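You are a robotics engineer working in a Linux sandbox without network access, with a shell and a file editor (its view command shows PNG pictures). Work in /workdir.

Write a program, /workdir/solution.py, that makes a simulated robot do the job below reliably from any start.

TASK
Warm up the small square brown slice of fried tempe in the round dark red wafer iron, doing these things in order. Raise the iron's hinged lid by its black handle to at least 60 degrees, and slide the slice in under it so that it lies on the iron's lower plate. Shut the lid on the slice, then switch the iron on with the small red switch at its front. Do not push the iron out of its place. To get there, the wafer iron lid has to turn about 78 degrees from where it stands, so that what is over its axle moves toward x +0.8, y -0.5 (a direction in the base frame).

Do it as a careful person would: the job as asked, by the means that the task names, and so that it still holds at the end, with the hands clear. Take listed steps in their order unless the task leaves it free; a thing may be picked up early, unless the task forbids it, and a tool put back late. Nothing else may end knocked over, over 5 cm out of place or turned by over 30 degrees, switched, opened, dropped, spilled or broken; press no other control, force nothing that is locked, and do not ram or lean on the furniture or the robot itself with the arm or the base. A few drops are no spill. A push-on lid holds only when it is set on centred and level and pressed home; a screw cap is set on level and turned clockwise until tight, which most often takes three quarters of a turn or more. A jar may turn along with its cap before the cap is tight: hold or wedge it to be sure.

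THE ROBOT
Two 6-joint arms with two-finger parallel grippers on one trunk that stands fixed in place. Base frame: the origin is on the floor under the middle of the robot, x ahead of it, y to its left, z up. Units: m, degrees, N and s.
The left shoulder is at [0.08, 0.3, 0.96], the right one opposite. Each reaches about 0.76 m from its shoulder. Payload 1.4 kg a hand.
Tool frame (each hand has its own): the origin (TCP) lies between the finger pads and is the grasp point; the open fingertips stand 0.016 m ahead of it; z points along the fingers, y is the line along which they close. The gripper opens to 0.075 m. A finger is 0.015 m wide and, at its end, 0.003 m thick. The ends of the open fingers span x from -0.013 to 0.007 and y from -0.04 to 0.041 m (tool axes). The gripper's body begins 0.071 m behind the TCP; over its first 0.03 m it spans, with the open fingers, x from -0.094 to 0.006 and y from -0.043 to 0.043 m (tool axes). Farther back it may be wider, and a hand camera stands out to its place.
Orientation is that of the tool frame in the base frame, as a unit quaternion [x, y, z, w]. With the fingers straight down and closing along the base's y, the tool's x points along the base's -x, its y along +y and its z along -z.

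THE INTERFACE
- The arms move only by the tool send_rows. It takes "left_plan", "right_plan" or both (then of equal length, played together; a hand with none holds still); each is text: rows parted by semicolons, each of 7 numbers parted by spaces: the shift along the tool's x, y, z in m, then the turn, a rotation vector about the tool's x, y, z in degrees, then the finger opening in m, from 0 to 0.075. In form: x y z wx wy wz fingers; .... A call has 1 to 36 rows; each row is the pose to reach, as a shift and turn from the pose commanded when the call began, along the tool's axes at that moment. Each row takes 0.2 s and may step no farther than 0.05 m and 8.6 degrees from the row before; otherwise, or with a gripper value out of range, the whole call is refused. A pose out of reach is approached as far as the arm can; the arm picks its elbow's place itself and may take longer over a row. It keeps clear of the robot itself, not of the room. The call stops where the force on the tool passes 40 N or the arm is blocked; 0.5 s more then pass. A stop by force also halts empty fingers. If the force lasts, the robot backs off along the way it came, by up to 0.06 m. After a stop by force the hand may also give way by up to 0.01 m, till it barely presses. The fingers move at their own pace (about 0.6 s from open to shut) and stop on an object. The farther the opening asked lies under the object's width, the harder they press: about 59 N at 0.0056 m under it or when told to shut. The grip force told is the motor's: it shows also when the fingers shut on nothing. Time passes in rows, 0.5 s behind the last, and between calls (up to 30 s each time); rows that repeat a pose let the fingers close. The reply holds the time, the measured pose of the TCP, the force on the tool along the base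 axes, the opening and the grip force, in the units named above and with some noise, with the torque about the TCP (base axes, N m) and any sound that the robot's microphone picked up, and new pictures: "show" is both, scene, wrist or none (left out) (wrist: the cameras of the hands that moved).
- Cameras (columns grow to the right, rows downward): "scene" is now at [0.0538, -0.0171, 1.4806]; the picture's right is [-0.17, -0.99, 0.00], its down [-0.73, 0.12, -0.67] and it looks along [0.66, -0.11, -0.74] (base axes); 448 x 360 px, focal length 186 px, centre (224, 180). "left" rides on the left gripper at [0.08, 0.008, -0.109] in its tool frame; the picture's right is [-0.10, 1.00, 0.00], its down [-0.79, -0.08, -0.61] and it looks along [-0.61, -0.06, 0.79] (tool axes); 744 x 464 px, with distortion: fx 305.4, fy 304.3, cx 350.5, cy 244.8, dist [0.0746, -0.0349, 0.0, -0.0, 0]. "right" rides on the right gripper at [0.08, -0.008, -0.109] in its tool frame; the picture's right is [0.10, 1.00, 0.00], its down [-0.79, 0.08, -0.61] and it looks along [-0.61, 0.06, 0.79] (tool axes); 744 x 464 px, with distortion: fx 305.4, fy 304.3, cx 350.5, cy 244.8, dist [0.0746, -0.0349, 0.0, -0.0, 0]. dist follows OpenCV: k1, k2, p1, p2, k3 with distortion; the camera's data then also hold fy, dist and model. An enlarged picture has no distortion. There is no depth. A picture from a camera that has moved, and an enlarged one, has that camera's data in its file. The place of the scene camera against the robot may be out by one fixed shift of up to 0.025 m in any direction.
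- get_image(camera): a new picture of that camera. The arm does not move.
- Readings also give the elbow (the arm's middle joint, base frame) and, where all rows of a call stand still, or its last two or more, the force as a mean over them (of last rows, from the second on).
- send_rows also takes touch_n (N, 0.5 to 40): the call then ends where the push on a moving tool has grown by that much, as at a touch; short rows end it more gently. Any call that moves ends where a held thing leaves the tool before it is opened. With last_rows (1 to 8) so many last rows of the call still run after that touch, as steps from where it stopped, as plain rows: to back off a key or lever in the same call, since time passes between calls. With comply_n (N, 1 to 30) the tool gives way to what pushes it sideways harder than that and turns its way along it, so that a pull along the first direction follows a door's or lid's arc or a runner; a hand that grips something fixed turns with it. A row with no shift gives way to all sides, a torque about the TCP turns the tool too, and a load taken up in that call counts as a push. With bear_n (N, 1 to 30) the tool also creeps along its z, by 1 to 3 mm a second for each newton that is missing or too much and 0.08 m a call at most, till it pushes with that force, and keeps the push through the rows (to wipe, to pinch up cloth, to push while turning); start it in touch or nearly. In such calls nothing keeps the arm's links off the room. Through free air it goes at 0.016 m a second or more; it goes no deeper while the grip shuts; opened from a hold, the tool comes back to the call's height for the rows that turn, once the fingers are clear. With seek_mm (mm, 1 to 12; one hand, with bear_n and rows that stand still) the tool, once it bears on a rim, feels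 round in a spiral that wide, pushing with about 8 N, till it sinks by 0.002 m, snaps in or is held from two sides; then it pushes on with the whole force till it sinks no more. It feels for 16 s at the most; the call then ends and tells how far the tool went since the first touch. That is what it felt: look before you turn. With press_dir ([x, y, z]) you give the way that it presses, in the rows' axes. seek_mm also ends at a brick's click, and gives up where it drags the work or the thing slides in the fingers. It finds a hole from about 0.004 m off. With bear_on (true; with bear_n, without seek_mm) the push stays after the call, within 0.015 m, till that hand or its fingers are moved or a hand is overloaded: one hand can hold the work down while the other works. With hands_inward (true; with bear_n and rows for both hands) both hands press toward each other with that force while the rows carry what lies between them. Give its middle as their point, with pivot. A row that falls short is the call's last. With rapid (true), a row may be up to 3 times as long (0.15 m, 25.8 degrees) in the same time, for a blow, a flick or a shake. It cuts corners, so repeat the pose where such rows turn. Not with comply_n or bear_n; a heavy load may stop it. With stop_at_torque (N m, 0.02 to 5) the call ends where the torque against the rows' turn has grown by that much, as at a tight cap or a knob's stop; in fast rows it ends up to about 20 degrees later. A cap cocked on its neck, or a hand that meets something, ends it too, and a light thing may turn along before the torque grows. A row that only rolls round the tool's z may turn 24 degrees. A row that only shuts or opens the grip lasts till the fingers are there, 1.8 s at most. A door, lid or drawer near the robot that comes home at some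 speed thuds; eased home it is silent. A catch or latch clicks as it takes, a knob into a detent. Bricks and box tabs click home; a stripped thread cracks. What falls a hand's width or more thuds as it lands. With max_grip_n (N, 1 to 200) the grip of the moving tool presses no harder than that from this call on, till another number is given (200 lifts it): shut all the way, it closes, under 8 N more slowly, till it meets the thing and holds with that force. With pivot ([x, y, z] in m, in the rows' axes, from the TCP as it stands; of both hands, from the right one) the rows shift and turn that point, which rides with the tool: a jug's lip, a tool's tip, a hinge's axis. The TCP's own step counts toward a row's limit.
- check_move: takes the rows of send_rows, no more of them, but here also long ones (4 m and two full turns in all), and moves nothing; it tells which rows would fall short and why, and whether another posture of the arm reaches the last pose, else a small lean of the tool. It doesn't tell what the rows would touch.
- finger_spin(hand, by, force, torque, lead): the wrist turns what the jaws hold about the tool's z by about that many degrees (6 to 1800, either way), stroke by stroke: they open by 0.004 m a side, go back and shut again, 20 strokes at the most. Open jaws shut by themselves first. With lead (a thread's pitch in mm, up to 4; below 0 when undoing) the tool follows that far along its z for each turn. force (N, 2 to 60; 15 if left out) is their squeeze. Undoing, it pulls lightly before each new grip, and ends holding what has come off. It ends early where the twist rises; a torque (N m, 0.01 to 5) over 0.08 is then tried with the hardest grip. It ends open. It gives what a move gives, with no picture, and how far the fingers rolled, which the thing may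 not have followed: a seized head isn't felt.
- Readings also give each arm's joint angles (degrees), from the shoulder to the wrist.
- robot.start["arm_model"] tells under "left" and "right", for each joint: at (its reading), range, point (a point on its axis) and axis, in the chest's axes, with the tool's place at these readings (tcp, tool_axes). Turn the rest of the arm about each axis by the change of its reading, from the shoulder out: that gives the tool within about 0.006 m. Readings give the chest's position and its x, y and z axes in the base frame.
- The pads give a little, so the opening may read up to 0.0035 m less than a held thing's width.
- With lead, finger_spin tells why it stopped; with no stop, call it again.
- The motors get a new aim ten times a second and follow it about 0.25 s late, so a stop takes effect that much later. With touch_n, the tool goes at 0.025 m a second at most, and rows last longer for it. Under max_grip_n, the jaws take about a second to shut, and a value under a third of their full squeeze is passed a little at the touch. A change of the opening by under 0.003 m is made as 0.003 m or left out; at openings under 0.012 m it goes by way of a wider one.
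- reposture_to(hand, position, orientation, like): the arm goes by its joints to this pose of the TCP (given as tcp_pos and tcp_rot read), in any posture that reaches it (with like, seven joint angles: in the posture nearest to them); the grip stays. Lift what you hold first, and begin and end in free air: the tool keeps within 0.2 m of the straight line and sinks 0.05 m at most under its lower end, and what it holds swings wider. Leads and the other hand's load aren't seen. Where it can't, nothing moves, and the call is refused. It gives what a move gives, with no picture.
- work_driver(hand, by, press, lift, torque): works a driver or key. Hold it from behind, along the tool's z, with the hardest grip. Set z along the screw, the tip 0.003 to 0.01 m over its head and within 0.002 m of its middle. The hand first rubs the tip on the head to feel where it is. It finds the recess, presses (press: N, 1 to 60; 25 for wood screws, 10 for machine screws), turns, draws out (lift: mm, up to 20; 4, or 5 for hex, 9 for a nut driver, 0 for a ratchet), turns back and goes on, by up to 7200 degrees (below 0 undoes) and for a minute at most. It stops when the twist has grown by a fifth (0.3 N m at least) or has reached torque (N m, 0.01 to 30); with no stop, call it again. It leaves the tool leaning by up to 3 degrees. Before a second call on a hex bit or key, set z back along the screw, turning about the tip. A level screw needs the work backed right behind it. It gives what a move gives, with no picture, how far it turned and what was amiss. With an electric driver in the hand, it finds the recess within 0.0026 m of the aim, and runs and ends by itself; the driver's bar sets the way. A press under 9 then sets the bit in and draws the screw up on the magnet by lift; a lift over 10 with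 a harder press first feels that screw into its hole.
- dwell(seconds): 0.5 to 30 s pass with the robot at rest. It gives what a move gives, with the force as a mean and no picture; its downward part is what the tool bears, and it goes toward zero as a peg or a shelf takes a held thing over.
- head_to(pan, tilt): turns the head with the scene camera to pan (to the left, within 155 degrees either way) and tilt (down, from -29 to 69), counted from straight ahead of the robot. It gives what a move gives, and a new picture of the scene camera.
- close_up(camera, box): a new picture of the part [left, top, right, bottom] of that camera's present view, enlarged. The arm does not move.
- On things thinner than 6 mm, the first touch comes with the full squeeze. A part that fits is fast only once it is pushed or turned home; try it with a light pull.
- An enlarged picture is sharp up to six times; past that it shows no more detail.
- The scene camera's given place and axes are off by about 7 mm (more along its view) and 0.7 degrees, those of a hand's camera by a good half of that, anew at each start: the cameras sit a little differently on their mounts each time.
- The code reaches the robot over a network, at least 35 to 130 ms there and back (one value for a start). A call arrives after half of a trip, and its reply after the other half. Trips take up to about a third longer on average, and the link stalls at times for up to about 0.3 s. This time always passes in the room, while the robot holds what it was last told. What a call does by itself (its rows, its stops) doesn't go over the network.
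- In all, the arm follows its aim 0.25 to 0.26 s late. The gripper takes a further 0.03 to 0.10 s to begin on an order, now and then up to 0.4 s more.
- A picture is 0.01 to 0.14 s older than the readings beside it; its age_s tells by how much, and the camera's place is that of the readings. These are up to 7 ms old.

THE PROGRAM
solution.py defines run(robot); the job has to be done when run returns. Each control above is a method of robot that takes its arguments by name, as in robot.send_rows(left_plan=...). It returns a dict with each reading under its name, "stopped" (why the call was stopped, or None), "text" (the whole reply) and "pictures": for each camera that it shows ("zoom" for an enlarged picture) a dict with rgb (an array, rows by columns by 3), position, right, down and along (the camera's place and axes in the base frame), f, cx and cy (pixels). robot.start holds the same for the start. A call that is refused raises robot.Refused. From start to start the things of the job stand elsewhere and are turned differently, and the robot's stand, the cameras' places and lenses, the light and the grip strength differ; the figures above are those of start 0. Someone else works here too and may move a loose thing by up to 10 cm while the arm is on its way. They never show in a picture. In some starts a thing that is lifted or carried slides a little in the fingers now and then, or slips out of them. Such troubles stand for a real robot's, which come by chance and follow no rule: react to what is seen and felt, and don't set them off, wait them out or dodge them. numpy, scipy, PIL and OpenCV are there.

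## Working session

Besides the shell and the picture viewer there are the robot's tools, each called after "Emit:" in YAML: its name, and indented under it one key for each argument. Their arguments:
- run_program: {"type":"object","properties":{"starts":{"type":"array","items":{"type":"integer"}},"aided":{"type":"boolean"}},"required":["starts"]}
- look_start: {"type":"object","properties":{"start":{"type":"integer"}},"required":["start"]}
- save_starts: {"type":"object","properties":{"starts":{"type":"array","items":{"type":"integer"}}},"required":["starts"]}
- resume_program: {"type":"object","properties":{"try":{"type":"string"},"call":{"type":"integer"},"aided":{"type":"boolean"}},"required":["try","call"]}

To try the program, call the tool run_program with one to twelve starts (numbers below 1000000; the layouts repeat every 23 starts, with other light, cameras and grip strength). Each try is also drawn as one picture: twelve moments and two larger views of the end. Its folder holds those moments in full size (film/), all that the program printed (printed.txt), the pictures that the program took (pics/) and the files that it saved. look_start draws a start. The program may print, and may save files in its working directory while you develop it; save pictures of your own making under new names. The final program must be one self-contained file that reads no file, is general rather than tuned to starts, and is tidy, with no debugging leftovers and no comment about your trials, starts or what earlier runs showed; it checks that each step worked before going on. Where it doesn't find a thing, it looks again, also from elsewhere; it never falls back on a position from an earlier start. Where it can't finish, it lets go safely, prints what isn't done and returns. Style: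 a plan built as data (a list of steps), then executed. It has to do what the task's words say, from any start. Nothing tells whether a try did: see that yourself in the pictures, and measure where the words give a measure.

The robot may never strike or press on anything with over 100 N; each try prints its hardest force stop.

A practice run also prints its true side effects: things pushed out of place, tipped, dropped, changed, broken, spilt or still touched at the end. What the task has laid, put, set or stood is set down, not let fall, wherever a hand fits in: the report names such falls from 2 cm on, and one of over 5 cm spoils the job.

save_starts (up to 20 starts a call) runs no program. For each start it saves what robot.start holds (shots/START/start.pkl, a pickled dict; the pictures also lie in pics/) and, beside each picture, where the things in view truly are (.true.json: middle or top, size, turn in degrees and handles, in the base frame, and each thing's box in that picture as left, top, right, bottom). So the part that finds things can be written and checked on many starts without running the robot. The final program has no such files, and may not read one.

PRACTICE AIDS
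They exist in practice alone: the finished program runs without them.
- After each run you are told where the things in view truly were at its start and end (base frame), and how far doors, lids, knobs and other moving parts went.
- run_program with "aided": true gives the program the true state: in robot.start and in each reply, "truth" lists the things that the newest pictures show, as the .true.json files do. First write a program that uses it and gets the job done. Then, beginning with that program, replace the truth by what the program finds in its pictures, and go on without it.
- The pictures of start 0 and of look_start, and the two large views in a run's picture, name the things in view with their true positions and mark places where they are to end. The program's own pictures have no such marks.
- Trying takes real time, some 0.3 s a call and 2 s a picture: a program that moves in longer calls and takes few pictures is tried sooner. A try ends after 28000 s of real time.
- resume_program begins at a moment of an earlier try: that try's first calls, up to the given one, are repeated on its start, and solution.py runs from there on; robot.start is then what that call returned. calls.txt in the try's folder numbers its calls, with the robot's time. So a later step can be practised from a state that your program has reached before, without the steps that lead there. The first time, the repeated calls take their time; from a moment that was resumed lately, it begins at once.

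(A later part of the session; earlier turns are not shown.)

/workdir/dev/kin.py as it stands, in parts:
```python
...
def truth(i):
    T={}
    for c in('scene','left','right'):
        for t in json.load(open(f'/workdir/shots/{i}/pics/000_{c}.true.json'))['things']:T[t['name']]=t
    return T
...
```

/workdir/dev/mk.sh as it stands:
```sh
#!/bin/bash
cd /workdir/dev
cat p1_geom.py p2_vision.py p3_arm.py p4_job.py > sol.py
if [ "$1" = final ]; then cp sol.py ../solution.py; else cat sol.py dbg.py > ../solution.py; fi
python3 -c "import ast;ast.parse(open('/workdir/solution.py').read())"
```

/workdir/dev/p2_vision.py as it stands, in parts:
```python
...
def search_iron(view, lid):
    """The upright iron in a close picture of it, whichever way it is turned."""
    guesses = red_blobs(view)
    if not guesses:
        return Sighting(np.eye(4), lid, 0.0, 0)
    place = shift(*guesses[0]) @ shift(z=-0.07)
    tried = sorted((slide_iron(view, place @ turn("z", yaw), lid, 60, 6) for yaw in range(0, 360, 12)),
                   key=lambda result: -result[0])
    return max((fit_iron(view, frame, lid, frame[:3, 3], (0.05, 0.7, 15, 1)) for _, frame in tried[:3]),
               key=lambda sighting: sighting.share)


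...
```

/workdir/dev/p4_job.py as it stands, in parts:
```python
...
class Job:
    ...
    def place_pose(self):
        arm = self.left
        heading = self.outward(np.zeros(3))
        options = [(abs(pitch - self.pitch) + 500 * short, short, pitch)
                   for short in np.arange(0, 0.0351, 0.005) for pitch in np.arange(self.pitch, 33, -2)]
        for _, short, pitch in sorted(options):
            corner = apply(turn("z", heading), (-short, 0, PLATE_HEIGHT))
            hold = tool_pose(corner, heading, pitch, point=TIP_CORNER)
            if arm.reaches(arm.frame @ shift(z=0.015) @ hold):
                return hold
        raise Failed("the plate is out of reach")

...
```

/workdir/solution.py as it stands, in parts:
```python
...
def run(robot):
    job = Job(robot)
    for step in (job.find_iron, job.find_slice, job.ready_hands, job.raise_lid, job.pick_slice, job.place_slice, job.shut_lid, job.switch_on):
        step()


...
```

```bash
cd /workdir/dev; sed -i 's/if arm.reaches(arm.frame @ shift(z=0.015) @ hold):/if arm.reaches(arm.frame @ shift(z=0.02) @ hold):/' p4_job.py; ./mk.sh; python3 t.py
```

```text
0 yyyyyy yyyyyyyyyyy y 40 -1 46.0 (array([ 0.,  0., 57.]), 42, 'yy') yyyy [ 1. 10. -0.]
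1 yyyyyy yyyyyyyyyyy y 28 0 46.0 (array([ 0.,  0., 57.]), 46, 'yy') yyyy [ 1. 10. -0.]
2 yyyyyy yyyyyyyyyyy y 8 -2 46.0 (array([ 0.,  0., 57.]), 46, 'yy') yyyy [ 1. 10. -0.]
3 yyyyyy yyyyyyyyyyy y 40 -1 46.0 (array([ 0.,  0., 57.]), 44, 'yy') yyyy [ 1. 10. -0.]
4 yyyyyy yyyyyyyyyyy y 16 -1 46.0 (array([ 0.,  0., 57.]), 46, 'yy') yyyy [ 1. 10. -0.]
5 yyyyyy yyyyyyyyyyy y 24 -1 46.0 (array([ 0.,  0., 57.]), 44, 'yy') yyyy [ 1. 10. -0.]
6 yyyyyy yyyyyyyyyyy y -40 1 46.0 (array([ 0.,  0., 57.]), 44, 'yy') yyyy [ 1. 10. -0.]
7 yyyyyy yyyyyyyyyyy y -32 -1 46.0 (array([ 0.,  0., 57.]), 36, 'yy') yyyy [ 1. 10. -0.]
8 yyyyyy yyyyyyyyyyy y -36 -1 46.0 (array([ 0.,  0., 57.]), 46, 'yy') yyyy [ 1. 10. -0.]
9 yyyyyy yyyyyyyyyyy y -24 2 46.0 (array([ 0.,  0., 57.]), 46, 'yy') yyyy [ 1. 10. -0.]
10 yyyyyy yyyyyyyyyyy y -32 -1 46.0 (array([ 0.,  0., 57.]), 46, 'yy') yyyy [ 1. 10. -0.]
11 yyyyyy yyyyyyyyyyy y -4 1 46.0 (array([ 0.,  0., 57.]), 40, 'yy') yyyy [ 1. 10. -0.]
12 yyyyyy yyyyyyyyyyy y 24 -2 46.0 (array([-25.,   4.,  57.]), 34, 'yy') yyyy [ 1. 10. -0.]
13 yyyyyy yyyyyyyyyyy y -8 0 46.0 (array([ 0.,  0., 57.]), 38, 'yy') yyyy [ 1. 10. -0.]
14 yyyyyy yyyyyyyyyyy y 16 -1 46.0 (array([ 0.,  0., 57.]), 46, 'yy') yyyy [ 1. 10. -0.]
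15 yyyyyy yyyyyyyyyyy y -32 2 46.0 (array([ 0.,  0., 57.]), 44, 'yy') yyyy [ 1. 10. -0.]
16 yyyyyy yyyyyyyyyyy y -36 -1 46.0 (array([ 0.,  0., 57.]), 42, 'yy') yyyy [ 1. 10. -0.]
17 yyyyyy yyyyyyyyyNy y -32 -1 46.0 (array([ 0.,  0., 57.]), 34, 'yy') yyyy [ 1. 10. -0.]
18 yyyyyy yyyyyyyyyyy y -20 2 46.0 (array([ 0.,  0., 57.]), 44, 'yy') yyyy [ 1. 10. -0.]
19 yyyyyy yyNyyyyyyyy y 12 0 46.0 (array([ 0.,  0., 57.]), 36, 'yy') yyyy [ 1. 10. -0.]
20 yyyyyy yyyyyyyyyyy y 4 -1 46.0 (array([ 0.,  0., 57.]), 46, 'yy') yyyy [ 1. 10. -0.]
21 yyyyyy yyyyyyyyyyy y 20 -2 46.0 (array([ 0.,  0., 57.]), 46, 'yy') yyyy [ 1. 10. -0.]
22 yyyyyy yyyyyyyyyyy y 36 -1 46.0 (array([ 0.,  0., 57.]), 46, 'yy') yyyy [ 1. 10. -0.]
```

Emit:
run_program:
  starts: [0]
  aided: true

```text
start 0: the program ran to its end; ended at 14 s after 8 calls; force stops 0; side effects: none; picture: runs/006_start0/film.png
truly, at the start (base frame, m): wafer iron lid middle [0.528, -0.146, 0.952], turned to -0.0 degrees (shut 0.0, open 100.0); fried tempe slice middle [0.524, 0.061, 0.874], turned -76.0 degrees; wafer iron switch middle [0.43, -0.06, 0.897], turned to -12.0 degrees (shut -12.0, open 12.0); batter jug middle [0.489, -0.435, 0.918], turned -152.0 degrees; sauce bowl middle [0.533, 0.363, 0.897], turned -92.0 degrees; electric wafer iron middle [0.532, -0.148, 0.901], turned -122.0 degrees; enamel milk cup middle [0.518, 0.485, 0.906], turned -92.0 degrees
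truly, at the end (base frame, m): wafer iron lid middle [0.528, -0.146, 0.952], turned to -0.0 degrees (shut 0.0, open 100.0); fried tempe slice middle [0.524, 0.061, 0.874], turned -76.0 degrees; wafer iron switch middle [0.43, -0.06, 0.897], turned to -12.0 degrees (shut -12.0, open 12.0); electric wafer iron middle [0.532, -0.148, 0.901], turned -122.0 degrees; sauce bowl middle [0.533, 0.363, 0.897], turned -92.0 degrees; batter jug middle [0.489, -0.435, 0.918], turned -152.0 degrees; enamel milk cup middle [0.518, 0.485, 0.906], turned -92.0 degrees; electric wafer iron cord middle [0.789, -0.329, 0.963]; peanut mill crank middle [0.761, 0.092, 0.989], turned to 0.0 degrees (shut 0.0, open 360.0); electric wafer iron plug middle [0.964, -0.397, 1.108], turned -92.0 degrees
truly, parts that move: wafer iron lid turns from 0 (shut) to 100 (open) degrees: -0 at the start, -0 to -0 on the way, -0 at the end; wafer iron switch turns from -12 (shut) to 12 (open) degrees: -12 at the start, -12 to -12 on the way, -12 at the end; peanut mill crank turns from 0 (shut) to 360 (open) degrees: 0 at the start, 0 to 0 on the way, 0 at the end
ind_iron
    iron@1 share 0.93 n 272 lid -0.5 tcp [ 14.6   1.5 -11.9] moved [ 14.6   1.5 -11.9] true-read rot [ 0.4  0.7 -0.7] pos [ -7.5   6.7 -21.8]
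    iron@1 share 0.93 n 272 lid -0.5 tcp [ 12.7   6.8 -12.2] moved [ 12.7   6.8 -12.2] true-read rot [ 0.4  0.7 -0.7] pos [ -7.4   6.6 -21.8]
    iron@1 share 0.94 n 161 lid -0.1 tcp [-14.7  -2.9 -11.4] moved [-14.7  -2.9 -11.4] true-read rot [   0.3    0.1 -175. ] pos [-34.5  18.9 -21.4]
> find_slice
    slice@3 [ 136.6 -157.2    6. ] -> (array([ 132.8, -161.4,    1.8]), 143, 0.37) err [ 251.5 -332.7   -4.2] yaw 6
> ready_hands
#4 t4.0 l n8 [0.3308, 0.299, 1.0305] F [1.9, 0.5, 2.6] o 0.075 0.1 q [  0 -12 105  63  90   0]   |lid -0.0 sw -12.0 sl [0.524, 0.061, 0.874]
#5 t6.2 l n8 [0.4196, 0.2987, 1.0802] F [2.0, -0.4, 1.8] o 0.075 0.0 q [  0 -24 123  17  90   0]  left_mean force: [1.85, -0.37, 2.0] right_mean force: [0.09, 0.37, -0.04]  |lid -0.0 sw -12.0 sl [0.524, 0.061, 0.874]
    offset@5 [-1.7 -1.3  1.2] 0.93
#6 t8.8 r n8 [0.3316, -0.3007, 1.029] F [2.1, -0.9, 2.4] o 0.075 0.0 q [  0 -13 105  62  90   0]   |lid -0.0 sw -12.0 sl [0.524, 0.061, 0.874]
#7 t11.0 r n8 [0.4209, -0.3001, 1.0781] F [1.8, 0.1, 1.0] o 0.075 0.1 q [  0 -24 123  17  90   0]  left_mean force: [1.82, -0.31, 2.09] right_mean force: [2.63, -0.38, 2.35]  |lid -0.0 sw -12.0 sl [0.524, 0.061, 0.874]
    offset@7 [-2.6 -1.   3.8] 0.90
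> raise_lid
#8 t14.0 r n22 [0.5542, -0.2321, 1.0706] F [4.0, 2.0, 3.6] o 0.075 0.0 q [ 20  46  28  87 142  76]  right hand out of reach, approached as far as the arm can: row 10 (row 10: joint 4 at its end (1 is at the shoulder); short by 0.017 m and 7.0 degrees)  |lid -0.0 sw -12.0 sl [0.524, 0.061, 0.874]
Traceback (most recent call last):
  File "solution.py", line 902, in run
    try: _run(_Spy(robot))
         ~~~~^^^^^^^^^^^^^
  File "solution.py", line 836, in run
    step()
    ~~~~^^
  File "solution.py", line 897, in g
    print('>', n); return f(*a, **k)
                          ~^^^^^^^^^
  File "solution.py", line 694, in raise_lid
    if not self.see_iron(arm, arm.look(arm.frame @ over), rough=True):
                              ~~~~~~~~^^^^^^^^^^^^^^^^^^
  File "solution.py", line 570, in look
    self.move(*poses, hold=2, show="wrist", **options)
    ~~~~~~~~~^^^^^^^^^^^^^^^^^^^^^^^^^^^^^^^^^^^^^^^^^
  File "solution.py", line 555, in move
    raise Failed(f"the {self.side} arm fell short: {self.reply['stopped'] or 'out of reach'}")
<run_path>.Failed: the right arm fell short: out of reach
```

```bash
cd /workdir/dev; python3 - <<'E'
import re
s=open('p2_vision.py').read()
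s=s.replace('''    """The upright iron in a close picture of it, whichever way it is turned."""''','''    """The upright iron in a close picture of it, with its front on the robot's side."""''')
s=s.replace("for yaw in range(0, 360, 12)),","for yaw in range(-90, 91, 10)),")
s=s.replace("               key=lambda sighting: sighting.share)","               key=lambda sighting: sighting.share * sighting.count)")
open('p2_vision.py','w').write(s)
E
./mk.sh
python3 - <<'E'
s=open('/workdir/solution.py').read()
s=s.replace("for step in (job.find_iron, job.find_slice, job.ready_hands, job.raise_lid, job.pick_slice, job.place_slice, job.shut_lid, job.switch_on):","for step in (job.find_iron, job.find_slice):")
open('/workdir/solution.py','w').write(s)
E
```

```text
(no output)
```

Emit:
run_program:
  starts: [0,1,2,3,4,5,6,7,8,9,10,11]
  aided: true

```text
start 0: the program ran to its end; ended at 1 s after 2 calls; force stops 0; side effects: none; picture: runs/007_start0/film.png
truly, at the start (base frame, m): wafer iron lid middle [0.528, -0.146, 0.952], turned to -0.0 degrees (shut 0.0, open 100.0); fried tempe slice middle [0.524, 0.061, 0.874], turned -76.0 degrees; wafer iron switch middle [0.43, -0.06, 0.897], turned to -12.0 degrees (shut -12.0, open 12.0); batter jug middle [0.489, -0.435, 0.918], turned -152.0 degrees; sauce bowl middle [0.533, 0.363, 0.897], turned -92.0 degrees; electric wafer iron middle [0.532, -0.148, 0.901], turned -122.0 degrees; enamel milk cup middle [0.518, 0.485, 0.906], turned -92.0 degrees
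truly, at the end (base frame, m): wafer iron lid middle [0.528, -0.146, 0.952], turned to -0.0 degrees (shut 0.0, open 100.0); fried tempe slice middle [0.524, 0.061, 0.874], turned -76.0 degrees; wafer iron switch middle [0.43, -0.06, 0.897], turned to -12.0 degrees (shut -12.0, open 12.0); batter jug middle [0.489, -0.435, 0.918], turned -152.0 degrees; sauce bowl middle [0.533, 0.363, 0.897], turned -92.0 degrees; electric wafer iron middle [0.532, -0.148, 0.901], turned -122.0 degrees; enamel milk cup middle [0.518, 0.485, 0.906], turned -92.0 degrees; bamboo box lid middle [0.548, -0.063, 0.618], turned -90.0 degrees
truly, parts that move: wafer iron lid turns from 0 (shut) to 100 (open) degrees: -0 at the start, -0 to -0 on the way, -0 at the end; wafer iron switch turns from -12 (shut) to 12 (open) degrees: -12 at the start, -12 to -12 on the way, -12 at the end
> find_iron
    iron@1 share 0.93 n 272 lid -0.5 tcp [ 12.7   6.8 -12.2] moved [ 12.7   6.8 -12.2] true-read rot [ 0.4  0.7 -0.7] pos [ -7.4   6.6 -21.8]
    iron@1 share 0.93 n 272 lid -0.5 tcp [ 14.6   1.5 -11.9] moved [ 14.6   1.5 -11.9] true-read rot [ 0.4  0.7 -0.7] pos [ -7.5   6.7 -21.9]
    iron@1 share 0.63 n 134 lid -0.0 tcp [ -6.6 -12.8 -10.7] moved [ -6.6 -12.8 -10.7] true-read rot [  -0.     0.3 -123.3] pos [-33.1   6.2 -20.7]
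> find_slice
    slice@2 [-115.6  174.2    6. ] -> (array([-112.7,  176.8,   -2.1]), 135, 0.53) err [ 6.   5.5 -8.1] yaw -1

start 1: the program ran to its end; ended at 1 s after 2 calls; force stops 0; side effects: none; picture: runs/007_start1/film.png
truly, at the start (base frame, m): wafer iron lid middle [0.562, -0.065, 0.952], turned to -0.0 degrees (shut 0.0, open 100.0); fried tempe slice middle [0.521, 0.145, 0.874], turned 9.0 degrees; wafer iron switch middle [0.454, 0.007, 0.897], turned to -12.0 degrees (shut -12.0, open 12.0); batter jug middle [0.561, -0.357, 0.918], turned -145.0 degrees; sauce bowl middle [0.5, 0.44, 0.897], turned -85.0 degrees; electric wafer iron middle [0.566, -0.067, 0.901], turned -115.0 degrees; enamel milk cup middle [0.47, 0.559, 0.906], turned -85.0 degrees; utensil top drawer middle [0.668, -0.544, 0.678], slid to 0.0 (shut 0.0, open 0.384); blender speed dial middle [0.672, -0.639, 0.953], turned to 0.0 degrees (shut 0.0, open 120.0)
truly, at the end (base frame, m): wafer iron lid middle [0.562, -0.065, 0.952], turned to -0.0 degrees (shut 0.0, open 100.0); fried tempe slice middle [0.521, 0.145, 0.874], turned 9.0 degrees; wafer iron switch middle [0.454, 0.007, 0.897], turned to -12.0 degrees (shut -12.0, open 12.0); batter jug middle [0.561, -0.357, 0.918], turned -145.0 degrees; sauce bowl middle [0.5, 0.44, 0.897], turned -85.0 degrees; electric wafer iron middle [0.566, -0.067, 0.901], turned -115.0 degrees; enamel milk cup middle [0.47, 0.559, 0.906], turned -85.0 degrees; utensil top drawer middle [0.668, -0.544, 0.678], slid to 0.0 (shut 0.0, open 0.384); blender speed dial middle [0.672, -0.639, 0.953], turned to 0.0 degrees (shut 0.0, open 120.0)
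truly, parts that move: wafer iron lid turns from 0 (shut) to 100 (open) degrees: -0 at the start, -0 to -0 on the way, -0 at the end; wafer iron switch turns from -12 (shut) to 12 (open) degrees: -12 at the start, -12 to -12 on the way, -12 at the end; utensil top drawer slides from 0 (shut) to 384 (open) mm: 0 at the start, 0 to 0 on the way, 0 at the end; blender speed dial turns from 0 (shut) to 120 (open) degrees: 0 at the start, 0 to 0 on the way, 0 at the end
> find_iron
    iron@1 share 0.89 n 243 lid -0.5 tcp [ 13.3   9.2 -12.7] moved [ 13.3   9.2 -12.7] true-read rot [ 0.2  0.7 -0.3] pos [ 17.5  -6.  -11.4]
    iron@1 share 0.89 n 243 lid -0.5 tcp [ 14.6   3.7 -13.5] moved [ 14.6   3.7 -13.5] true-read rot [ 0.2  0.7 -0.3] pos [ 17.4  -6.  -11.4]
    iron@1 share 0.50 n 112 lid 0.0 tcp [ -3.6 -14.5 -12.4] moved [ -3.6 -14.5 -12.4] true-read rot [  -0.5    0.8 -116.7] pos [ -6.8 -14.7 -10.2]
> find_slice
    slice@2 [-125.5  176.8    6. ] -> (array([-127.9,  174.4,    6.2]), 35, 0.47) err [1.5 1.7 0.2] yaw 1

start 2: the program ran to its end; ended at 1 s after 2 calls; force stops 0; side effects: none; picture: runs/007_start2/film.png
truly, at the start (base frame, m): wafer iron lid middle [0.558, -0.043, 0.952], turned to -0.0 degrees (shut 0.0, open 100.0); fried tempe slice middle [0.523, 0.187, 0.874], turned 176.0 degrees; wafer iron switch middle [0.458, 0.039, 0.897], turned to -12.0 degrees (shut -12.0, open 12.0); sauce bowl middle [0.544, 0.466, 0.897], turned -90.0 degrees; batter jug middle [0.53, -0.333, 0.918], turned -150.0 degrees; enamel milk cup middle [0.525, 0.588, 0.906], turned -90.0 degrees; electric wafer iron middle [0.562, -0.045, 0.901], turned -120.0 degrees; peanut mill crank middle [0.783, 0.203, 0.989], turned to 0.0 degrees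 (shut 0.0, open 360.0); utensil top drawer middle [0.619, -0.53, 0.678], slid to 0.0 (shut 0.0, open 0.384); tray cupboard left door middle [0.442, 0.296, 0.442], turned to 0.0 degrees (shut 0.0, open 110.0)
truly, at the end (base frame, m): wafer iron lid middle [0.558, -0.043, 0.952], turned to -0.0 degrees (shut 0.0, open 100.0); fried tempe slice middle [0.523, 0.187, 0.874], turned 176.0 degrees; wafer iron switch middle [0.458, 0.039, 0.897], turned to -12.0 degrees (shut -12.0, open 12.0); sauce bowl middle [0.544, 0.466, 0.897], turned -90.0 degrees; batter jug middle [0.53, -0.333, 0.918], turned -150.0 degrees; enamel milk cup middle [0.525, 0.588, 0.906], turned -90.0 degrees; electric wafer iron middle [0.562, -0.045, 0.901], turned -120.0 degrees; peanut mill crank middle [0.783, 0.203, 0.989], turned to 0.0 degrees (shut 0.0, open 360.0); utensil top drawer middle [0.619, -0.53, 0.678], slid to 0.0 (shut 0.0, open 0.384); tray cupboard left door middle [0.442, 0.296, 0.442], turned to 0.0 degrees (shut 0.0, open 110.0)
truly, parts that move: wafer iron lid turns from 0 (shut) to 100 (open) degrees: -0 at the start, -0 to -0 on the way, -0 at the end; wafer iron switch turns from -12 (shut) to 12 (open) degrees: -12 at the start, -12 to -12 on the way, -12 at the end; peanut mill crank turns from 0 (shut) to 360 (open) degrees: 0 at the start, 0 to 0 on the way, 0 at the end; utensil top drawer slides from 0 (shut) to 384 (open) mm: 0 at the start, 0 to 0 on the way, 0 at the end; tray cupboard left door turns from 0 (shut) to 110 (open) degrees: 0 at the start, 0 to 0 on the way, 0 at the end
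> find_iron
    iron@1 share 0.90 n 244 lid -0.4 tcp [ 11.3   7.2 -13.8] moved [ 11.3   7.2 -13.8] true-read rot [ 0.3  0.2 -0.1] pos [  1.9  17.8 -14.2]
    iron@1 share 0.90 n 244 lid -0.4 tcp [ 11.3   7.2 -13.8] moved [ 11.3   7.2 -13.8] true-read rot [ 0.3  0.2 -0.1] pos [  1.9  17.8 -14.2]
    iron@1 share 0.89 n 237 lid -0.5 tcp [ 11.3   7.1 -14. ] moved [ 11.3   7.1 -14. ] true-read rot [0.2 0.2 0.1] pos [  1.9  17.8 -14.4]
> find_slice
    slice@2 [-146.6  183.7    6. ] -> (array([-142.9,  189.5,   -5.8]), 28, 0.86) err [  6.8   8.7 -11.8] yaw 1

start 3: the program ran to its end; ended at 1 s after 2 calls; force stops 0; side effects: none; picture: runs/007_start3/film.png
truly, at the start (base frame, m): wafer iron lid middle [0.557, -0.1, 0.952], turned to -0.0 degrees (shut 0.0, open 100.0); fried tempe slice middle [0.507, 0.111, 0.874], turned 18.0 degrees; sauce bowl middle [0.522, 0.408, 0.897], turned -88.0 degrees; batter jug middle [0.541, -0.391, 0.918], turned -148.0 degrees; enamel milk cup middle [0.498, 0.529, 0.906], turned -88.0 degrees; electric wafer iron middle [0.561, -0.102, 0.901], turned -118.0 degrees; peanut mill crank middle [0.771, 0.155, 0.989], turned to 0.0 degrees (shut 0.0, open 360.0); utensil top drawer middle [0.638, -0.584, 0.678], slid to 0.0 (shut 0.0, open 0.384); electric wafer iron cord middle [0.832, -0.262, 0.963]
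truly, at the end (base frame, m): wafer iron lid middle [0.557, -0.1, 0.952], turned to -0.0 degrees (shut 0.0, open 100.0); fried tempe slice middle [0.507, 0.111, 0.874], turned 18.0 degrees; wafer iron switch middle [0.453, -0.022, 0.897], turned to -12.0 degrees (shut -12.0, open 12.0); sauce bowl middle [0.522, 0.408, 0.897], turned -88.0 degrees; batter jug middle [0.541, -0.391, 0.918], turned -148.0 degrees; enamel milk cup middle [0.498, 0.529, 0.906], turned -88.0 degrees; electric wafer iron middle [0.561, -0.102, 0.901], turned -118.0 degrees; peanut mill crank middle [0.771, 0.155, 0.989], turned to 0.0 degrees (shut 0.0, open 360.0); bamboo box lid middle [0.57, -0.016, 0.618], turned -86.0 degrees; utensil top drawer middle [0.638, -0.584, 0.678], slid to 0.0 (shut 0.0, open 0.384); electric wafer iron cord middle [0.832, -0.262, 0.963]
truly, parts that move: wafer iron lid turns from 0 (shut) to 100 (open) degrees: -0 at the start, -0 to -0 on the way, -0 at the end; peanut mill crank turns from 0 (shut) to 360 (open) degrees: 0 at the start, 0 to 0 on the way, 0 at the end; utensil top drawer slides from 0 (shut) to 384 (open) mm: 0 at the start, 0 to 0 on the way, 0 at the end; wafer iron switch turns from -12 (shut) to 12 (open) degrees: -12 at the start, -12 to -12 on the way, -12 at the end
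> find_iron
    iron@1 share 0.91 n 255 lid -0.5 tcp [ 14.6   3.5 -15.1] moved [ 14.6   3.5 -15.1] true-read rot [-0.   0.6 -0.6] pos [ 0.1  8.1 -6.4]
    iron@1 share 0.91 n 255 lid -0.5 tcp [ 13.5   8.8 -14.4] moved [ 13.5   8.8 -14.4] true-read rot [-0.   0.6 -0.6] pos [ 0.2  8.1 -6.5]
    iron@1 share 0.56 n 149 lid -0.6 tcp [ 13.9   5.  -15. ] moved [ 13.9   5.  -15. ] true-read rot [-0.1  0.4  5.9] pos [ 0.2  9.7 -6.3]
> find_slice
    slice@2 [-142.8  165.1    6. ] -> (array([-144.8,  163.2,    6. ]), 46, 0.33) err [1.5 1.  0. ] yaw -0

start 4: the program ran to its end; ended at 1 s after 2 calls; force stops 0; side effects: none; picture: runs/007_start4/film.png
truly, at the start (base frame, m): wafer iron lid middle [0.549, -0.057, 0.952], turned to -0.0 degrees (shut 0.0, open 100.0); fried tempe slice middle [0.535, 0.158, 0.874], turned 90.0 degrees; wafer iron switch middle [0.457, 0.035, 0.897], turned to -12.0 degrees (shut -12.0, open 12.0); batter jug middle [0.49, -0.343, 0.918], turned -156.0 degrees; sauce bowl middle [0.589, 0.45, 0.897], turned -96.0 degrees; enamel milk cup middle [0.583, 0.573, 0.906], turned -96.0 degrees; electric wafer iron middle [0.553, -0.06, 0.901], turned -126.0 degrees; utensil top drawer middle [0.558, -0.548, 0.678], slid to 0.0 (shut 0.0, open 0.384); blender speed dial middle [0.543, -0.642, 0.953], turned to 0.0 degrees (shut 0.0, open 120.0); peanut mill crank middle [0.798, 0.163, 0.989], turned to 0.0 degrees (shut 0.0, open 360.0); tray cupboard left door middle [0.469, 0.292, 0.442], turned to 0.0 degrees (shut 0.0, open 110.0)
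truly, at the end (base frame, m): wafer iron lid middle [0.549, -0.057, 0.952], turned to -0.0 degrees (shut 0.0, open 100.0); fried tempe slice middle [0.535, 0.158, 0.874], turned 90.0 degrees; wafer iron switch middle [0.457, 0.035, 0.897], turned to -12.0 degrees (shut -12.0, open 12.0); batter jug middle [0.49, -0.343, 0.918], turned -156.0 degrees; sauce bowl middle [0.589, 0.45, 0.897], turned -96.0 degrees; enamel milk cup middle [0.583, 0.573, 0.906], turned -96.0 degrees; electric wafer iron middle [0.553, -0.06, 0.901], turned -126.0 degrees; utensil top drawer middle [0.558, -0.548, 0.678], slid to 0.0 (shut 0.0, open 0.384); blender speed dial middle [0.543, -0.642, 0.953], turned to 0.0 degrees (shut 0.0, open 120.0); peanut mill crank middle [0.798, 0.163, 0.989], turned to 0.0 degrees (shut 0.0, open 360.0); tray cupboard left door middle [0.469, 0.292, 0.442], turned to 0.0 degrees (shut 0.0, open 110.0)
truly, parts that move: wafer iron lid turns from 0 (shut) to 100 (open) degrees: -0 at the start, -0 to -0 on the way, -0 at the end; wafer iron switch turns from -12 (shut) to 12 (open) degrees: -12 at the start, -12 to -12 on the way, -12 at the end; utensil top drawer slides from 0 (shut) to 384 (open) mm: 0 at the start, 0 to 0 on the way, 0 at the end; blender speed dial turns from 0 (shut) to 120 (open) degrees: 0 at the start, 0 to 0 on the way, 0 at the end; peanut mill crank turns from 0 (shut) to 360 (open) degrees: 0 at the start, 0 to 0 on the way, 0 at the end; tray cupboard left door turns from 0 (shut) to 110 (open) degrees: 0 at the start, 0 to 0 on the way, 0 at the end
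> find_iron
    iron@1 share 0.92 n 241 lid -0.5 tcp [  8.1   6.2 -13.1] moved [  8.1   6.2 -13.1] true-read rot [ 0.9  0.2 -0.6] pos [ 5.4 19.2 -5.7]
    iron@1 share 0.92 n 241 lid -0.5 tcp [  8.1   6.2 -13.1] moved [  8.1   6.2 -13.1] true-read rot [ 0.9  0.2 -0.6] pos [ 5.4 19.2 -5.7]
    iron@1 share 0.62 n 154 lid -0.8 tcp [  7.9   6.9 -13.7] moved [  7.9   6.9 -13.7] true-read rot [0.4 0.2 6. ] pos [ 5.6 19.9 -6.3]
> find_slice
    slice@2 [-139.7  167.6    6. ] -> (array([-141.4,  165.4,    6.2]), 129, 0.25) err [1.8 1.8 0.2] yaw 2

start 5: the program ran to its end; ended at 1 s after 2 calls; force stops 0; side effects: none; picture: runs/007_start5/film.png
truly, at the start (base frame, m): wafer iron lid middle [0.558, -0.094, 0.952], turned to -0.0 degrees (shut 0.0, open 100.0); fried tempe slice middle [0.501, 0.111, 0.874], turned -88.0 degrees; wafer iron switch middle [0.452, -0.02, 0.897], turned to -12.0 degrees (shut -12.0, open 12.0); batter jug middle [0.553, -0.385, 0.918], turned -146.0 degrees; sauce bowl middle [0.505, 0.412, 0.897], turned -86.0 degrees; electric wafer iron middle [0.563, -0.096, 0.901], turned -116.0 degrees; enamel milk cup middle [0.477, 0.532, 0.906], turned -86.0 degrees; utensil top drawer middle [0.657, -0.574, 0.678], slid to 0.0 (shut 0.0, open 0.384)
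truly, at the end (base frame, m): wafer iron lid middle [0.558, -0.094, 0.952], turned to -0.0 degrees (shut 0.0, open 100.0); fried tempe slice middle [0.501, 0.111, 0.874], turned -88.0 degrees; wafer iron switch middle [0.452, -0.02, 0.897], turned to -12.0 degrees (shut -12.0, open 12.0); batter jug middle [0.553, -0.385, 0.918], turned -146.0 degrees; sauce bowl middle [0.505, 0.412, 0.897], turned -86.0 degrees; electric wafer iron middle [0.563, -0.096, 0.901], turned -116.0 degrees; enamel milk cup middle [0.477, 0.532, 0.906], turned -86.0 degrees; bamboo box lid middle [0.569, -0.009, 0.618], turned -84.0 degrees; utensil top drawer middle [0.657, -0.574, 0.678], slid to 0.0 (shut 0.0, open 0.384)
truly, parts that move: wafer iron lid turns from 0 (shut) to 100 (open) degrees: -0 at the start, -0 to -0 on the way, -0 at the end; wafer iron switch turns from -12 (shut) to 12 (open) degrees: -12 at the start, -12 to -12 on the way, -12 at the end; utensil top drawer slides from 0 (shut) to 384 (open) mm: 0 at the start, 0 to 0 on the way, 0 at the end
> find_iron
    iron@1 share 0.93 n 263 lid -0.6 tcp [ 13.2   7.9 -17.3] moved [ 13.2   7.9 -17.3] true-read rot [ 0.2  0.5 -0.2] pos [ 11.2 -16.9  -4.2]
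    iron@1 share 0.93 n 263 lid -0.6 tcp [ 13.2   7.9 -17.3] moved [ 13.2   7.9 -17.3] true-read rot [ 0.2  0.5 -0.2] pos [ 11.2 -16.9  -4.2]
    iron@1 share 0.53 n 139 lid -0.7 tcp [ 18.3   6.2 -14.1] moved [ 18.3   6.2 -14.1] true-read rot [-0.   0.2  8.9] pos [ 12.1 -14.1  -4.6]
> find_slice
    slice@2 [-140.9  162.     6. ] -> (array([-142.7,  160.7,    5. ]), 118, 0.49) err [ 1.4  1.4 -1. ] yaw 0

start 6: the program ran to its end; ended at 1 s after 2 calls; force stops 0; side effects: none; picture: runs/007_start6/film.png
truly, at the start (base frame, m): wafer iron lid middle [0.528, -0.125, 0.952], turned to -0.0 degrees (shut 0.0, open 100.0); fried tempe slice middle [0.511, 0.067, 0.874], turned -68.0 degrees; wafer iron switch middle [0.426, -0.045, 0.897], turned to -12.0 degrees (shut -12.0, open 12.0); sauce bowl middle [0.504, 0.383, 0.897], turned -89.0 degrees; batter jug middle [0.505, -0.416, 0.918], turned -149.0 degrees; enamel milk cup middle [0.483, 0.505, 0.906], turned -89.0 degrees; electric wafer iron middle [0.532, -0.127, 0.901], turned -119.0 degrees
truly, at the end (base frame, m): wafer iron lid middle [0.528, -0.125, 0.952], turned to -0.0 degrees (shut 0.0, open 100.0); fried tempe slice middle [0.511, 0.067, 0.874], turned -68.0 degrees; wafer iron switch middle [0.426, -0.045, 0.897], turned to -12.0 degrees (shut -12.0, open 12.0); sauce bowl middle [0.504, 0.383, 0.897], turned -89.0 degrees; batter jug middle [0.505, -0.416, 0.918], turned -149.0 degrees; enamel milk cup middle [0.483, 0.505, 0.906], turned -89.0 degrees; electric wafer iron middle [0.532, -0.127, 0.901], turned -119.0 degrees; bamboo box lid middle [0.543, -0.041, 0.618], turned -87.0 degrees
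truly, parts that move: wafer iron lid turns from 0 (shut) to 100 (open) degrees: -0 at the start, -0 to -0 on the way, -0 at the end; wafer iron switch turns from -12 (shut) to 12 (open) degrees: -12 at the start, -12 to -12 on the way, -12 at the end
> find_iron
    iron@1 share 0.91 n 270 lid -0.5 tcp [ 15.6   5.4 -14.1] moved [ 15.6   5.4 -14.1] true-read rot [-0.6  0.7  0.1] pos [-10.    3.8  -2.5]
    iron@1 share 0.91 n 270 lid -0.5 tcp [ 15.6   5.4 -14.1] moved [ 15.6   5.4 -14.1] true-read rot [-0.6  0.7  0.1] pos [-10.    3.8  -2.5]
    iron@1 share 0.57 n 165 lid -0.6 tcp [ 17.4   2.6 -13. ] moved [ 17.4   2.6 -13. ] true-read rot [-0.4  0.4  5.9] pos [-9.4  5.7 -2.3]
> find_slice
    slice@2 [-110.1  161.5    6. ] -> (array([-111.5,  159.7,    5.2]), -38, 0.34) err [ 0.1  0.9 -0.8] yaw 1

start 7: the program ran to its end; ended at 1 s after 2 calls; force stops 0; side effects: none; picture: runs/007_start7/film.png
truly, at the start (base frame, m): wafer iron lid middle [0.563, -0.148, 0.952], turned to -0.0 degrees (shut 0.0, open 100.0); fried tempe slice middle [0.556, 0.047, 0.874], turned 122.0 degrees; wafer iron switch middle [0.463, -0.065, 0.897], turned to -12.0 degrees (shut -12.0, open 12.0); sauce bowl middle [0.553, 0.36, 0.897], turned -91.0 degrees; batter jug middle [0.532, -0.438, 0.918], turned -151.0 degrees; electric wafer iron middle [0.567, -0.151, 0.901], turned -121.0 degrees; enamel milk cup middle [0.535, 0.482, 0.906], turned -91.0 degrees; electric wafer iron cord middle [0.829, -0.324, 0.963]
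truly, at the end (base frame, m): wafer iron lid middle [0.563, -0.148, 0.952], turned to -0.0 degrees (shut 0.0, open 100.0); fried tempe slice middle [0.556, 0.047, 0.874], turned 122.0 degrees; wafer iron switch middle [0.463, -0.065, 0.897], turned to -12.0 degrees (shut -12.0, open 12.0); sauce bowl middle [0.553, 0.36, 0.897], turned -91.0 degrees; batter jug middle [0.532, -0.438, 0.918], turned -151.0 degrees; electric wafer iron middle [0.567, -0.151, 0.901], turned -121.0 degrees; enamel milk cup middle [0.535, 0.482, 0.906], turned -91.0 degrees; bamboo box lid middle [0.58, -0.065, 0.618], turned -89.0 degrees; bamboo box lid middle [0.58, -0.065, 0.557], turned -89.0 degrees; electric wafer iron cord middle [0.829, -0.324, 0.963]
truly, parts that move: wafer iron lid turns from 0 (shut) to 100 (open) degrees: -0 at the start, -0 to -0 on the way, -0 at the end; wafer iron switch turns from -12 (shut) to 12 (open) degrees: -12 at the start, -12 to -12 on the way, -12 at the end
> find_iron
    iron@1 share 0.91 n 273 lid -0.6 tcp [ 11.1   4.5 -12.5] moved [ 11.1   4.5 -12.5] true-read rot [0.8 1.  0.4] pos [  1.8  27.9 -20.4]
    iron@1 share 0.91 n 273 lid -0.6 tcp [ 11.1   4.5 -12.5] moved [ 11.1   4.5 -12.5] true-read rot [0.8 1.  0.4] pos [  1.8  27.9 -20.4]
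    iron@1 share 0.91 n 273 lid -0.6 tcp [ 11.1   4.5 -12.5] moved [ 11.1   4.5 -12.5] true-read rot [0.8 1.  0.4] pos [  1.8  27.9 -20.4]
> find_slice
    slice@2 [-108.4  166.5    6. ] -> (array([-109.6,  164.9,    4.4]), 151, 0.29) err [-1.3 -0.1 -1.6] yaw -1

start 8: the program ran to its end; ended at 1 s after 2 calls; force stops 0; side effects: none; picture: runs/007_start8/film.png
truly, at the start (base frame, m): wafer iron lid middle [0.563, -0.066, 0.952], turned to -0.0 degrees (shut 0.0, open 100.0); fried tempe slice middle [0.524, 0.146, 0.874], turned -143.0 degrees; wafer iron switch middle [0.456, 0.006, 0.897], turned to -12.0 degrees (shut -12.0, open 12.0); batter jug middle [0.563, -0.358, 0.918], turned -145.0 degrees; sauce bowl middle [0.502, 0.438, 0.897], turned -85.0 degrees; electric wafer iron middle [0.568, -0.068, 0.901], turned -115.0 degrees; enamel milk cup middle [0.471, 0.558, 0.906], turned -85.0 degrees; utensil top drawer middle [0.67, -0.546, 0.678], slid to 0.0 (shut 0.0, open 0.384); blender speed dial middle [0.674, -0.641, 0.953], turned to 0.0 degrees (shut 0.0, open 120.0)
truly, at the end (base frame, m): wafer iron lid middle [0.563, -0.066, 0.952], turned to -0.0 degrees (shut 0.0, open 100.0); fried tempe slice middle [0.524, 0.146, 0.874], turned -143.0 degrees; wafer iron switch middle [0.456, 0.006, 0.897], turned to -12.0 degrees (shut -12.0, open 12.0); batter jug middle [0.563, -0.358, 0.918], turned -145.0 degrees; sauce bowl middle [0.502, 0.438, 0.897], turned -85.0 degrees; electric wafer iron middle [0.568, -0.068, 0.901], turned -115.0 degrees; enamel milk cup middle [0.471, 0.558, 0.906], turned -85.0 degrees; utensil top drawer middle [0.67, -0.546, 0.678], slid to 0.0 (shut 0.0, open 0.384); blender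 speed dial middle [0.674, -0.641, 0.953], turned to 0.0 degrees (shut 0.0, open 120.0); bamboo box lid middle [0.572, 0.018, 0.618], turned -83.0 degrees
truly, parts that move: wafer iron lid turns from 0 (shut) to 100 (open) degrees: -0 at the start, -0 to -0 on the way, -0 at the end; wafer iron switch turns from -12 (shut) to 12 (open) degrees: -12 at the start, -12 to -12 on the way, -12 at the end; utensil top drawer slides from 0 (shut) to 384 (open) mm: 0 at the start, 0 to 0 on the way, 0 at the end; blender speed dial turns from 0 (shut) to 120 (open) degrees: 0 at the start, 0 to 0 on the way, 0 at the end
> find_iron
    iron@1 share 0.90 n 250 lid -0.4 tcp [ 16.5   9.9 -19.5] moved [ 16.5   9.9 -19.5] true-read rot [ 0.   0.1 -0.8] pos [14.6 -6.1 -5. ]
    iron@1 share 0.90 n 250 lid -0.4 tcp [ 17.9   4.5 -19.8] moved [ 17.9   4.5 -19.8] true-read rot [ 0.   0.1 -0.8] pos [14.6 -6.  -5. ]
    iron@1 share 0.51 n 114 lid -0.2 tcp [ -3.3 -18.3 -19.4] moved [ -3.3 -18.3 -19.4] true-read rot [  -0.6    0.7 -113.9] pos [-14.4 -17.6  -4.6]
> find_slice
    slice@2 [-126.1  179.2    6. ] -> (array([-125. ,  180.4,    0.2]), 64, 0.81) err [ 4.4  5.4 -5.8] yaw 1

start 9: the program ran to its end; ended at 1 s after 2 calls; force stops 0; side effects: none; picture: runs/007_start9/film.png
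truly, at the start (base frame, m): wafer iron lid middle [0.572, -0.059, 0.952], turned to -0.0 degrees (shut 0.0, open 100.0); fried tempe slice middle [0.51, 0.151, 0.874], turned 136.0 degrees; wafer iron switch middle [0.464, 0.011, 0.897], turned to -12.0 degrees (shut -12.0, open 12.0); batter jug middle [0.576, -0.351, 0.918], turned -144.0 degrees; sauce bowl middle [0.504, 0.445, 0.897], turned -84.0 degrees; electric wafer iron middle [0.577, -0.061, 0.901], turned -114.0 degrees; enamel milk cup middle [0.471, 0.564, 0.906], turned -84.0 degrees; utensil top drawer middle [0.686, -0.537, 0.678], slid to 0.0 (shut 0.0, open 0.384)
truly, at the end (base frame, m): wafer iron lid middle [0.572, -0.059, 0.952], turned to -0.0 degrees (shut 0.0, open 100.0); fried tempe slice middle [0.51, 0.151, 0.874], turned 136.0 degrees; wafer iron switch middle [0.464, 0.011, 0.897], turned to -12.0 degrees (shut -12.0, open 12.0); batter jug middle [0.576, -0.351, 0.918], turned -144.0 degrees; sauce bowl middle [0.504, 0.445, 0.897], turned -84.0 degrees; electric wafer iron middle [0.577, -0.061, 0.901], turned -114.0 degrees; enamel milk cup middle [0.471, 0.564, 0.906], turned -84.0 degrees; utensil top drawer middle [0.686, -0.537, 0.678], slid to 0.0 (shut 0.0, open 0.384)
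truly, parts that move: wafer iron lid turns from 0 (shut) to 100 (open) degrees: -0 at the start, -0 to -0 on the way, -0 at the end; wafer iron switch turns from -12 (shut) to 12 (open) degrees: -12 at the start, -12 to -12 on the way, -12 at the end; utensil top drawer slides from 0 (shut) to 384 (open) mm: 0 at the start, 0 to 0 on the way, 0 at the end
> find_iron
    iron@1 share 0.91 n 252 lid -0.6 tcp [ 14.5   8.1 -14.9] moved [ 14.5   8.1 -14.9] true-read rot [-0.2  0.4 -0.6] pos [ 15.2 -20.7 -13.6]
    iron@1 share 0.91 n 253 lid -0.6 tcp [ 16.2   2.7 -15.2] moved [ 16.2   2.7 -15.2] true-read rot [-0.2  0.4 -0.6] pos [ 15.2 -20.7 -13.6]
    iron@1 share 0.57 n 126 lid -0.2 tcp [ -6.9 -14.1 -14.1] moved [ -6.9 -14.1 -14.1] true-read rot [  -0.3    0.7 -126. ] pos [-12.7 -26.6 -12.5]
> find_slice
    slice@2 [-142.6  169.3    6. ] -> (array([-143.9,  167.9,    4.8]), -22, 0.36) err [ 2.1  1.5 -1.2] yaw -2

start 10: the program ran to its end; ended at 1 s after 2 calls; force stops 0; side effects: none; picture: runs/007_start10/film.png
truly, at the start (base frame, m): wafer iron lid middle [0.56, -0.023, 0.952], turned to -0.0 degrees (shut 0.0, open 100.0); fried tempe slice middle [0.525, 0.184, 0.874], turned -45.0 degrees; wafer iron switch middle [0.459, 0.058, 0.897], turned to -12.0 degrees (shut -12.0, open 12.0); sauce bowl middle [0.539, 0.485, 0.897], turned -90.0 degrees; batter jug middle [0.536, -0.314, 0.918], turned -150.0 degrees; electric wafer iron middle [0.564, -0.025, 0.901], turned -120.0 degrees; peanut mill crank middle [0.781, 0.226, 0.989], turned to 0.0 degrees (shut 0.0, open 360.0); utensil top drawer middle [0.628, -0.509, 0.678], slid to 0.0 (shut 0.0, open 0.384); tray cupboard left door middle [0.439, 0.314, 0.442], turned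 to 0.0 degrees (shut 0.0, open 110.0); blender speed dial middle [0.624, -0.604, 0.953], turned to 0.0 degrees (shut 0.0, open 120.0)
truly, at the end (base frame, m): wafer iron lid middle [0.56, -0.023, 0.952], turned to -0.0 degrees (shut 0.0, open 100.0); fried tempe slice middle [0.525, 0.184, 0.874], turned -45.0 degrees; wafer iron switch middle [0.459, 0.058, 0.897], turned to -12.0 degrees (shut -12.0, open 12.0); sauce bowl middle [0.539, 0.485, 0.897], turned -90.0 degrees; batter jug middle [0.536, -0.314, 0.918], turned -150.0 degrees; electric wafer iron middle [0.564, -0.025, 0.901], turned -120.0 degrees; peanut mill crank middle [0.781, 0.226, 0.989], turned to 0.0 degrees (shut 0.0, open 360.0); utensil top drawer middle [0.628, -0.509, 0.678], slid to 0.0 (shut 0.0, open 0.384); tray cupboard left door middle [0.439, 0.314, 0.442], turned to 0.0 degrees (shut 0.0, open 110.0); blender speed dial middle [0.624, -0.604, 0.953], turned to 0.0 degrees (shut 0.0, open 120.0)
truly, parts that move: wafer iron lid turns from 0 (shut) to 100 (open) degrees: -0 at the start, -0 to -0 on the way, -0 at the end; wafer iron switch turns from -12 (shut) to 12 (open) degrees: -12 at the start, -12 to -12 on the way, -12 at the end; peanut mill crank turns from 0 (shut) to 360 (open) degrees: 0 at the start, 0 to 0 on the way, 0 at the end; utensil top drawer slides from 0 (shut) to 384 (open) mm: 0 at the start, 0 to 0 on the way, 0 at the end; tray cupboard left door turns from 0 (shut) to 110 (open) degrees: 0 at the start, 0 to 0 on the way, 0 at the end; blender speed dial turns from 0 (shut) to 120 (open) degrees: 0 at the start, 0 to 0 on the way, 0 at the end
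> find_iron
    iron@1 share 0.89 n 247 lid -0.5 tcp [  9.4   6.8 -15.5] moved [  9.4   6.8 -15.5] true-read rot [ 0.3  0.2 -1.1] pos [-14.6  -1.7  -1.4]
    iron@1 share 0.58 n 153 lid -0.6 tcp [ 14.8   6.7 -11.4] moved [ 14.8   6.7 -11.4] true-read rot [0.1 0.2 5.4] pos [-14.3  -0.2  -1.7]
    iron@1 share 0.56 n 141 lid -0.5 tcp [ 14.7   7.5 -11.6] moved [ 14.7   7.5 -11.6] true-read rot [0.  0.2 8.3] pos [-13.9   0.6  -1.9]
> find_slice
    slice@2 [-133.9  164.     6. ] -> (array([-133.9,  164.4,    1.6]), 165, 0.4) err [ 2.4  2.4 -4.4] yaw -0

start 11: the program ran to its end; ended at 2 s after 2 calls; force stops 0; side effects: none; picture: runs/007_start11/film.png
truly, at the start (base frame, m): wafer iron lid middle [0.539, -0.141, 0.952], turned to -0.0 degrees (shut 0.0, open 100.0); fried tempe slice middle [0.519, 0.068, 0.874], turned -32.0 degrees; wafer iron switch middle [0.435, -0.063, 0.897], turned to -12.0 degrees (shut -12.0, open 12.0); sauce bowl middle [0.505, 0.366, 0.897], turned -88.0 degrees; batter jug middle [0.523, -0.433, 0.918], turned -148.0 degrees; enamel milk cup middle [0.481, 0.487, 0.906], turned -88.0 degrees; electric wafer iron middle [0.543, -0.144, 0.901], turned -118.0 degrees
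truly, at the end (base frame, m): wafer iron lid middle [0.539, -0.141, 0.952], turned to -0.0 degrees (shut 0.0, open 100.0); fried tempe slice middle [0.519, 0.068, 0.874], turned -32.0 degrees; wafer iron switch middle [0.435, -0.063, 0.897], turned to -12.0 degrees (shut -12.0, open 12.0); sauce bowl middle [0.505, 0.366, 0.897], turned -88.0 degrees; batter jug middle [0.523, -0.433, 0.918], turned -148.0 degrees; enamel milk cup middle [0.481, 0.487, 0.906], turned -88.0 degrees; electric wafer iron middle [0.543, -0.144, 0.901], turned -118.0 degrees; bamboo box lid middle [0.553, -0.058, 0.618], turned -86.0 degrees
truly, parts that move: wafer iron lid turns from 0 (shut) to 100 (open) degrees: -0 at the start, -0 to -0 on the way, -0 at the end; wafer iron switch turns from -12 (shut) to 12 (open) degrees: -12 at the start, -12 to -12 on the way, -12 at the end
> find_iron
    iron@1 share 0.90 n 269 lid -0.5 tcp [  8.9   4.  -12.9] moved [  8.9   4.  -12.9] true-read rot [ 0.6  0.6 -0.1] pos [ -6.2   3.2 -14.5]
    iron@1 share 0.90 n 269 lid -0.5 tcp [  8.9   4.  -12.9] moved [  8.9   4.  -12.9] true-read rot [ 0.6  0.6 -0.1] pos [ -6.2   3.2 -14.5]
    iron@1 share 0.58 n 168 lid -0.9 tcp [  8.8   4.6 -13.3] moved [  8.8   4.6 -13.3] true-read rot [0.2 0.3 5.5] pos [ -5.9   3.8 -15. ]
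> find_slice
    slice@2 [-118.1  177.4    6. ] -> (array([-119.7,  175.5,    5.2]), -1, 0.25) err [-0.2 -0.6 -0.8] yaw 3
```

```bash
cd /workdir/dev; ./mk.sh; python3 - <<'E'
import kin
print({tuple(kin.truth(i)['fried tempe slice']['size']) for i in range(23)})
E
```

```text
{(0.037, 0.034, 0.012)}
```

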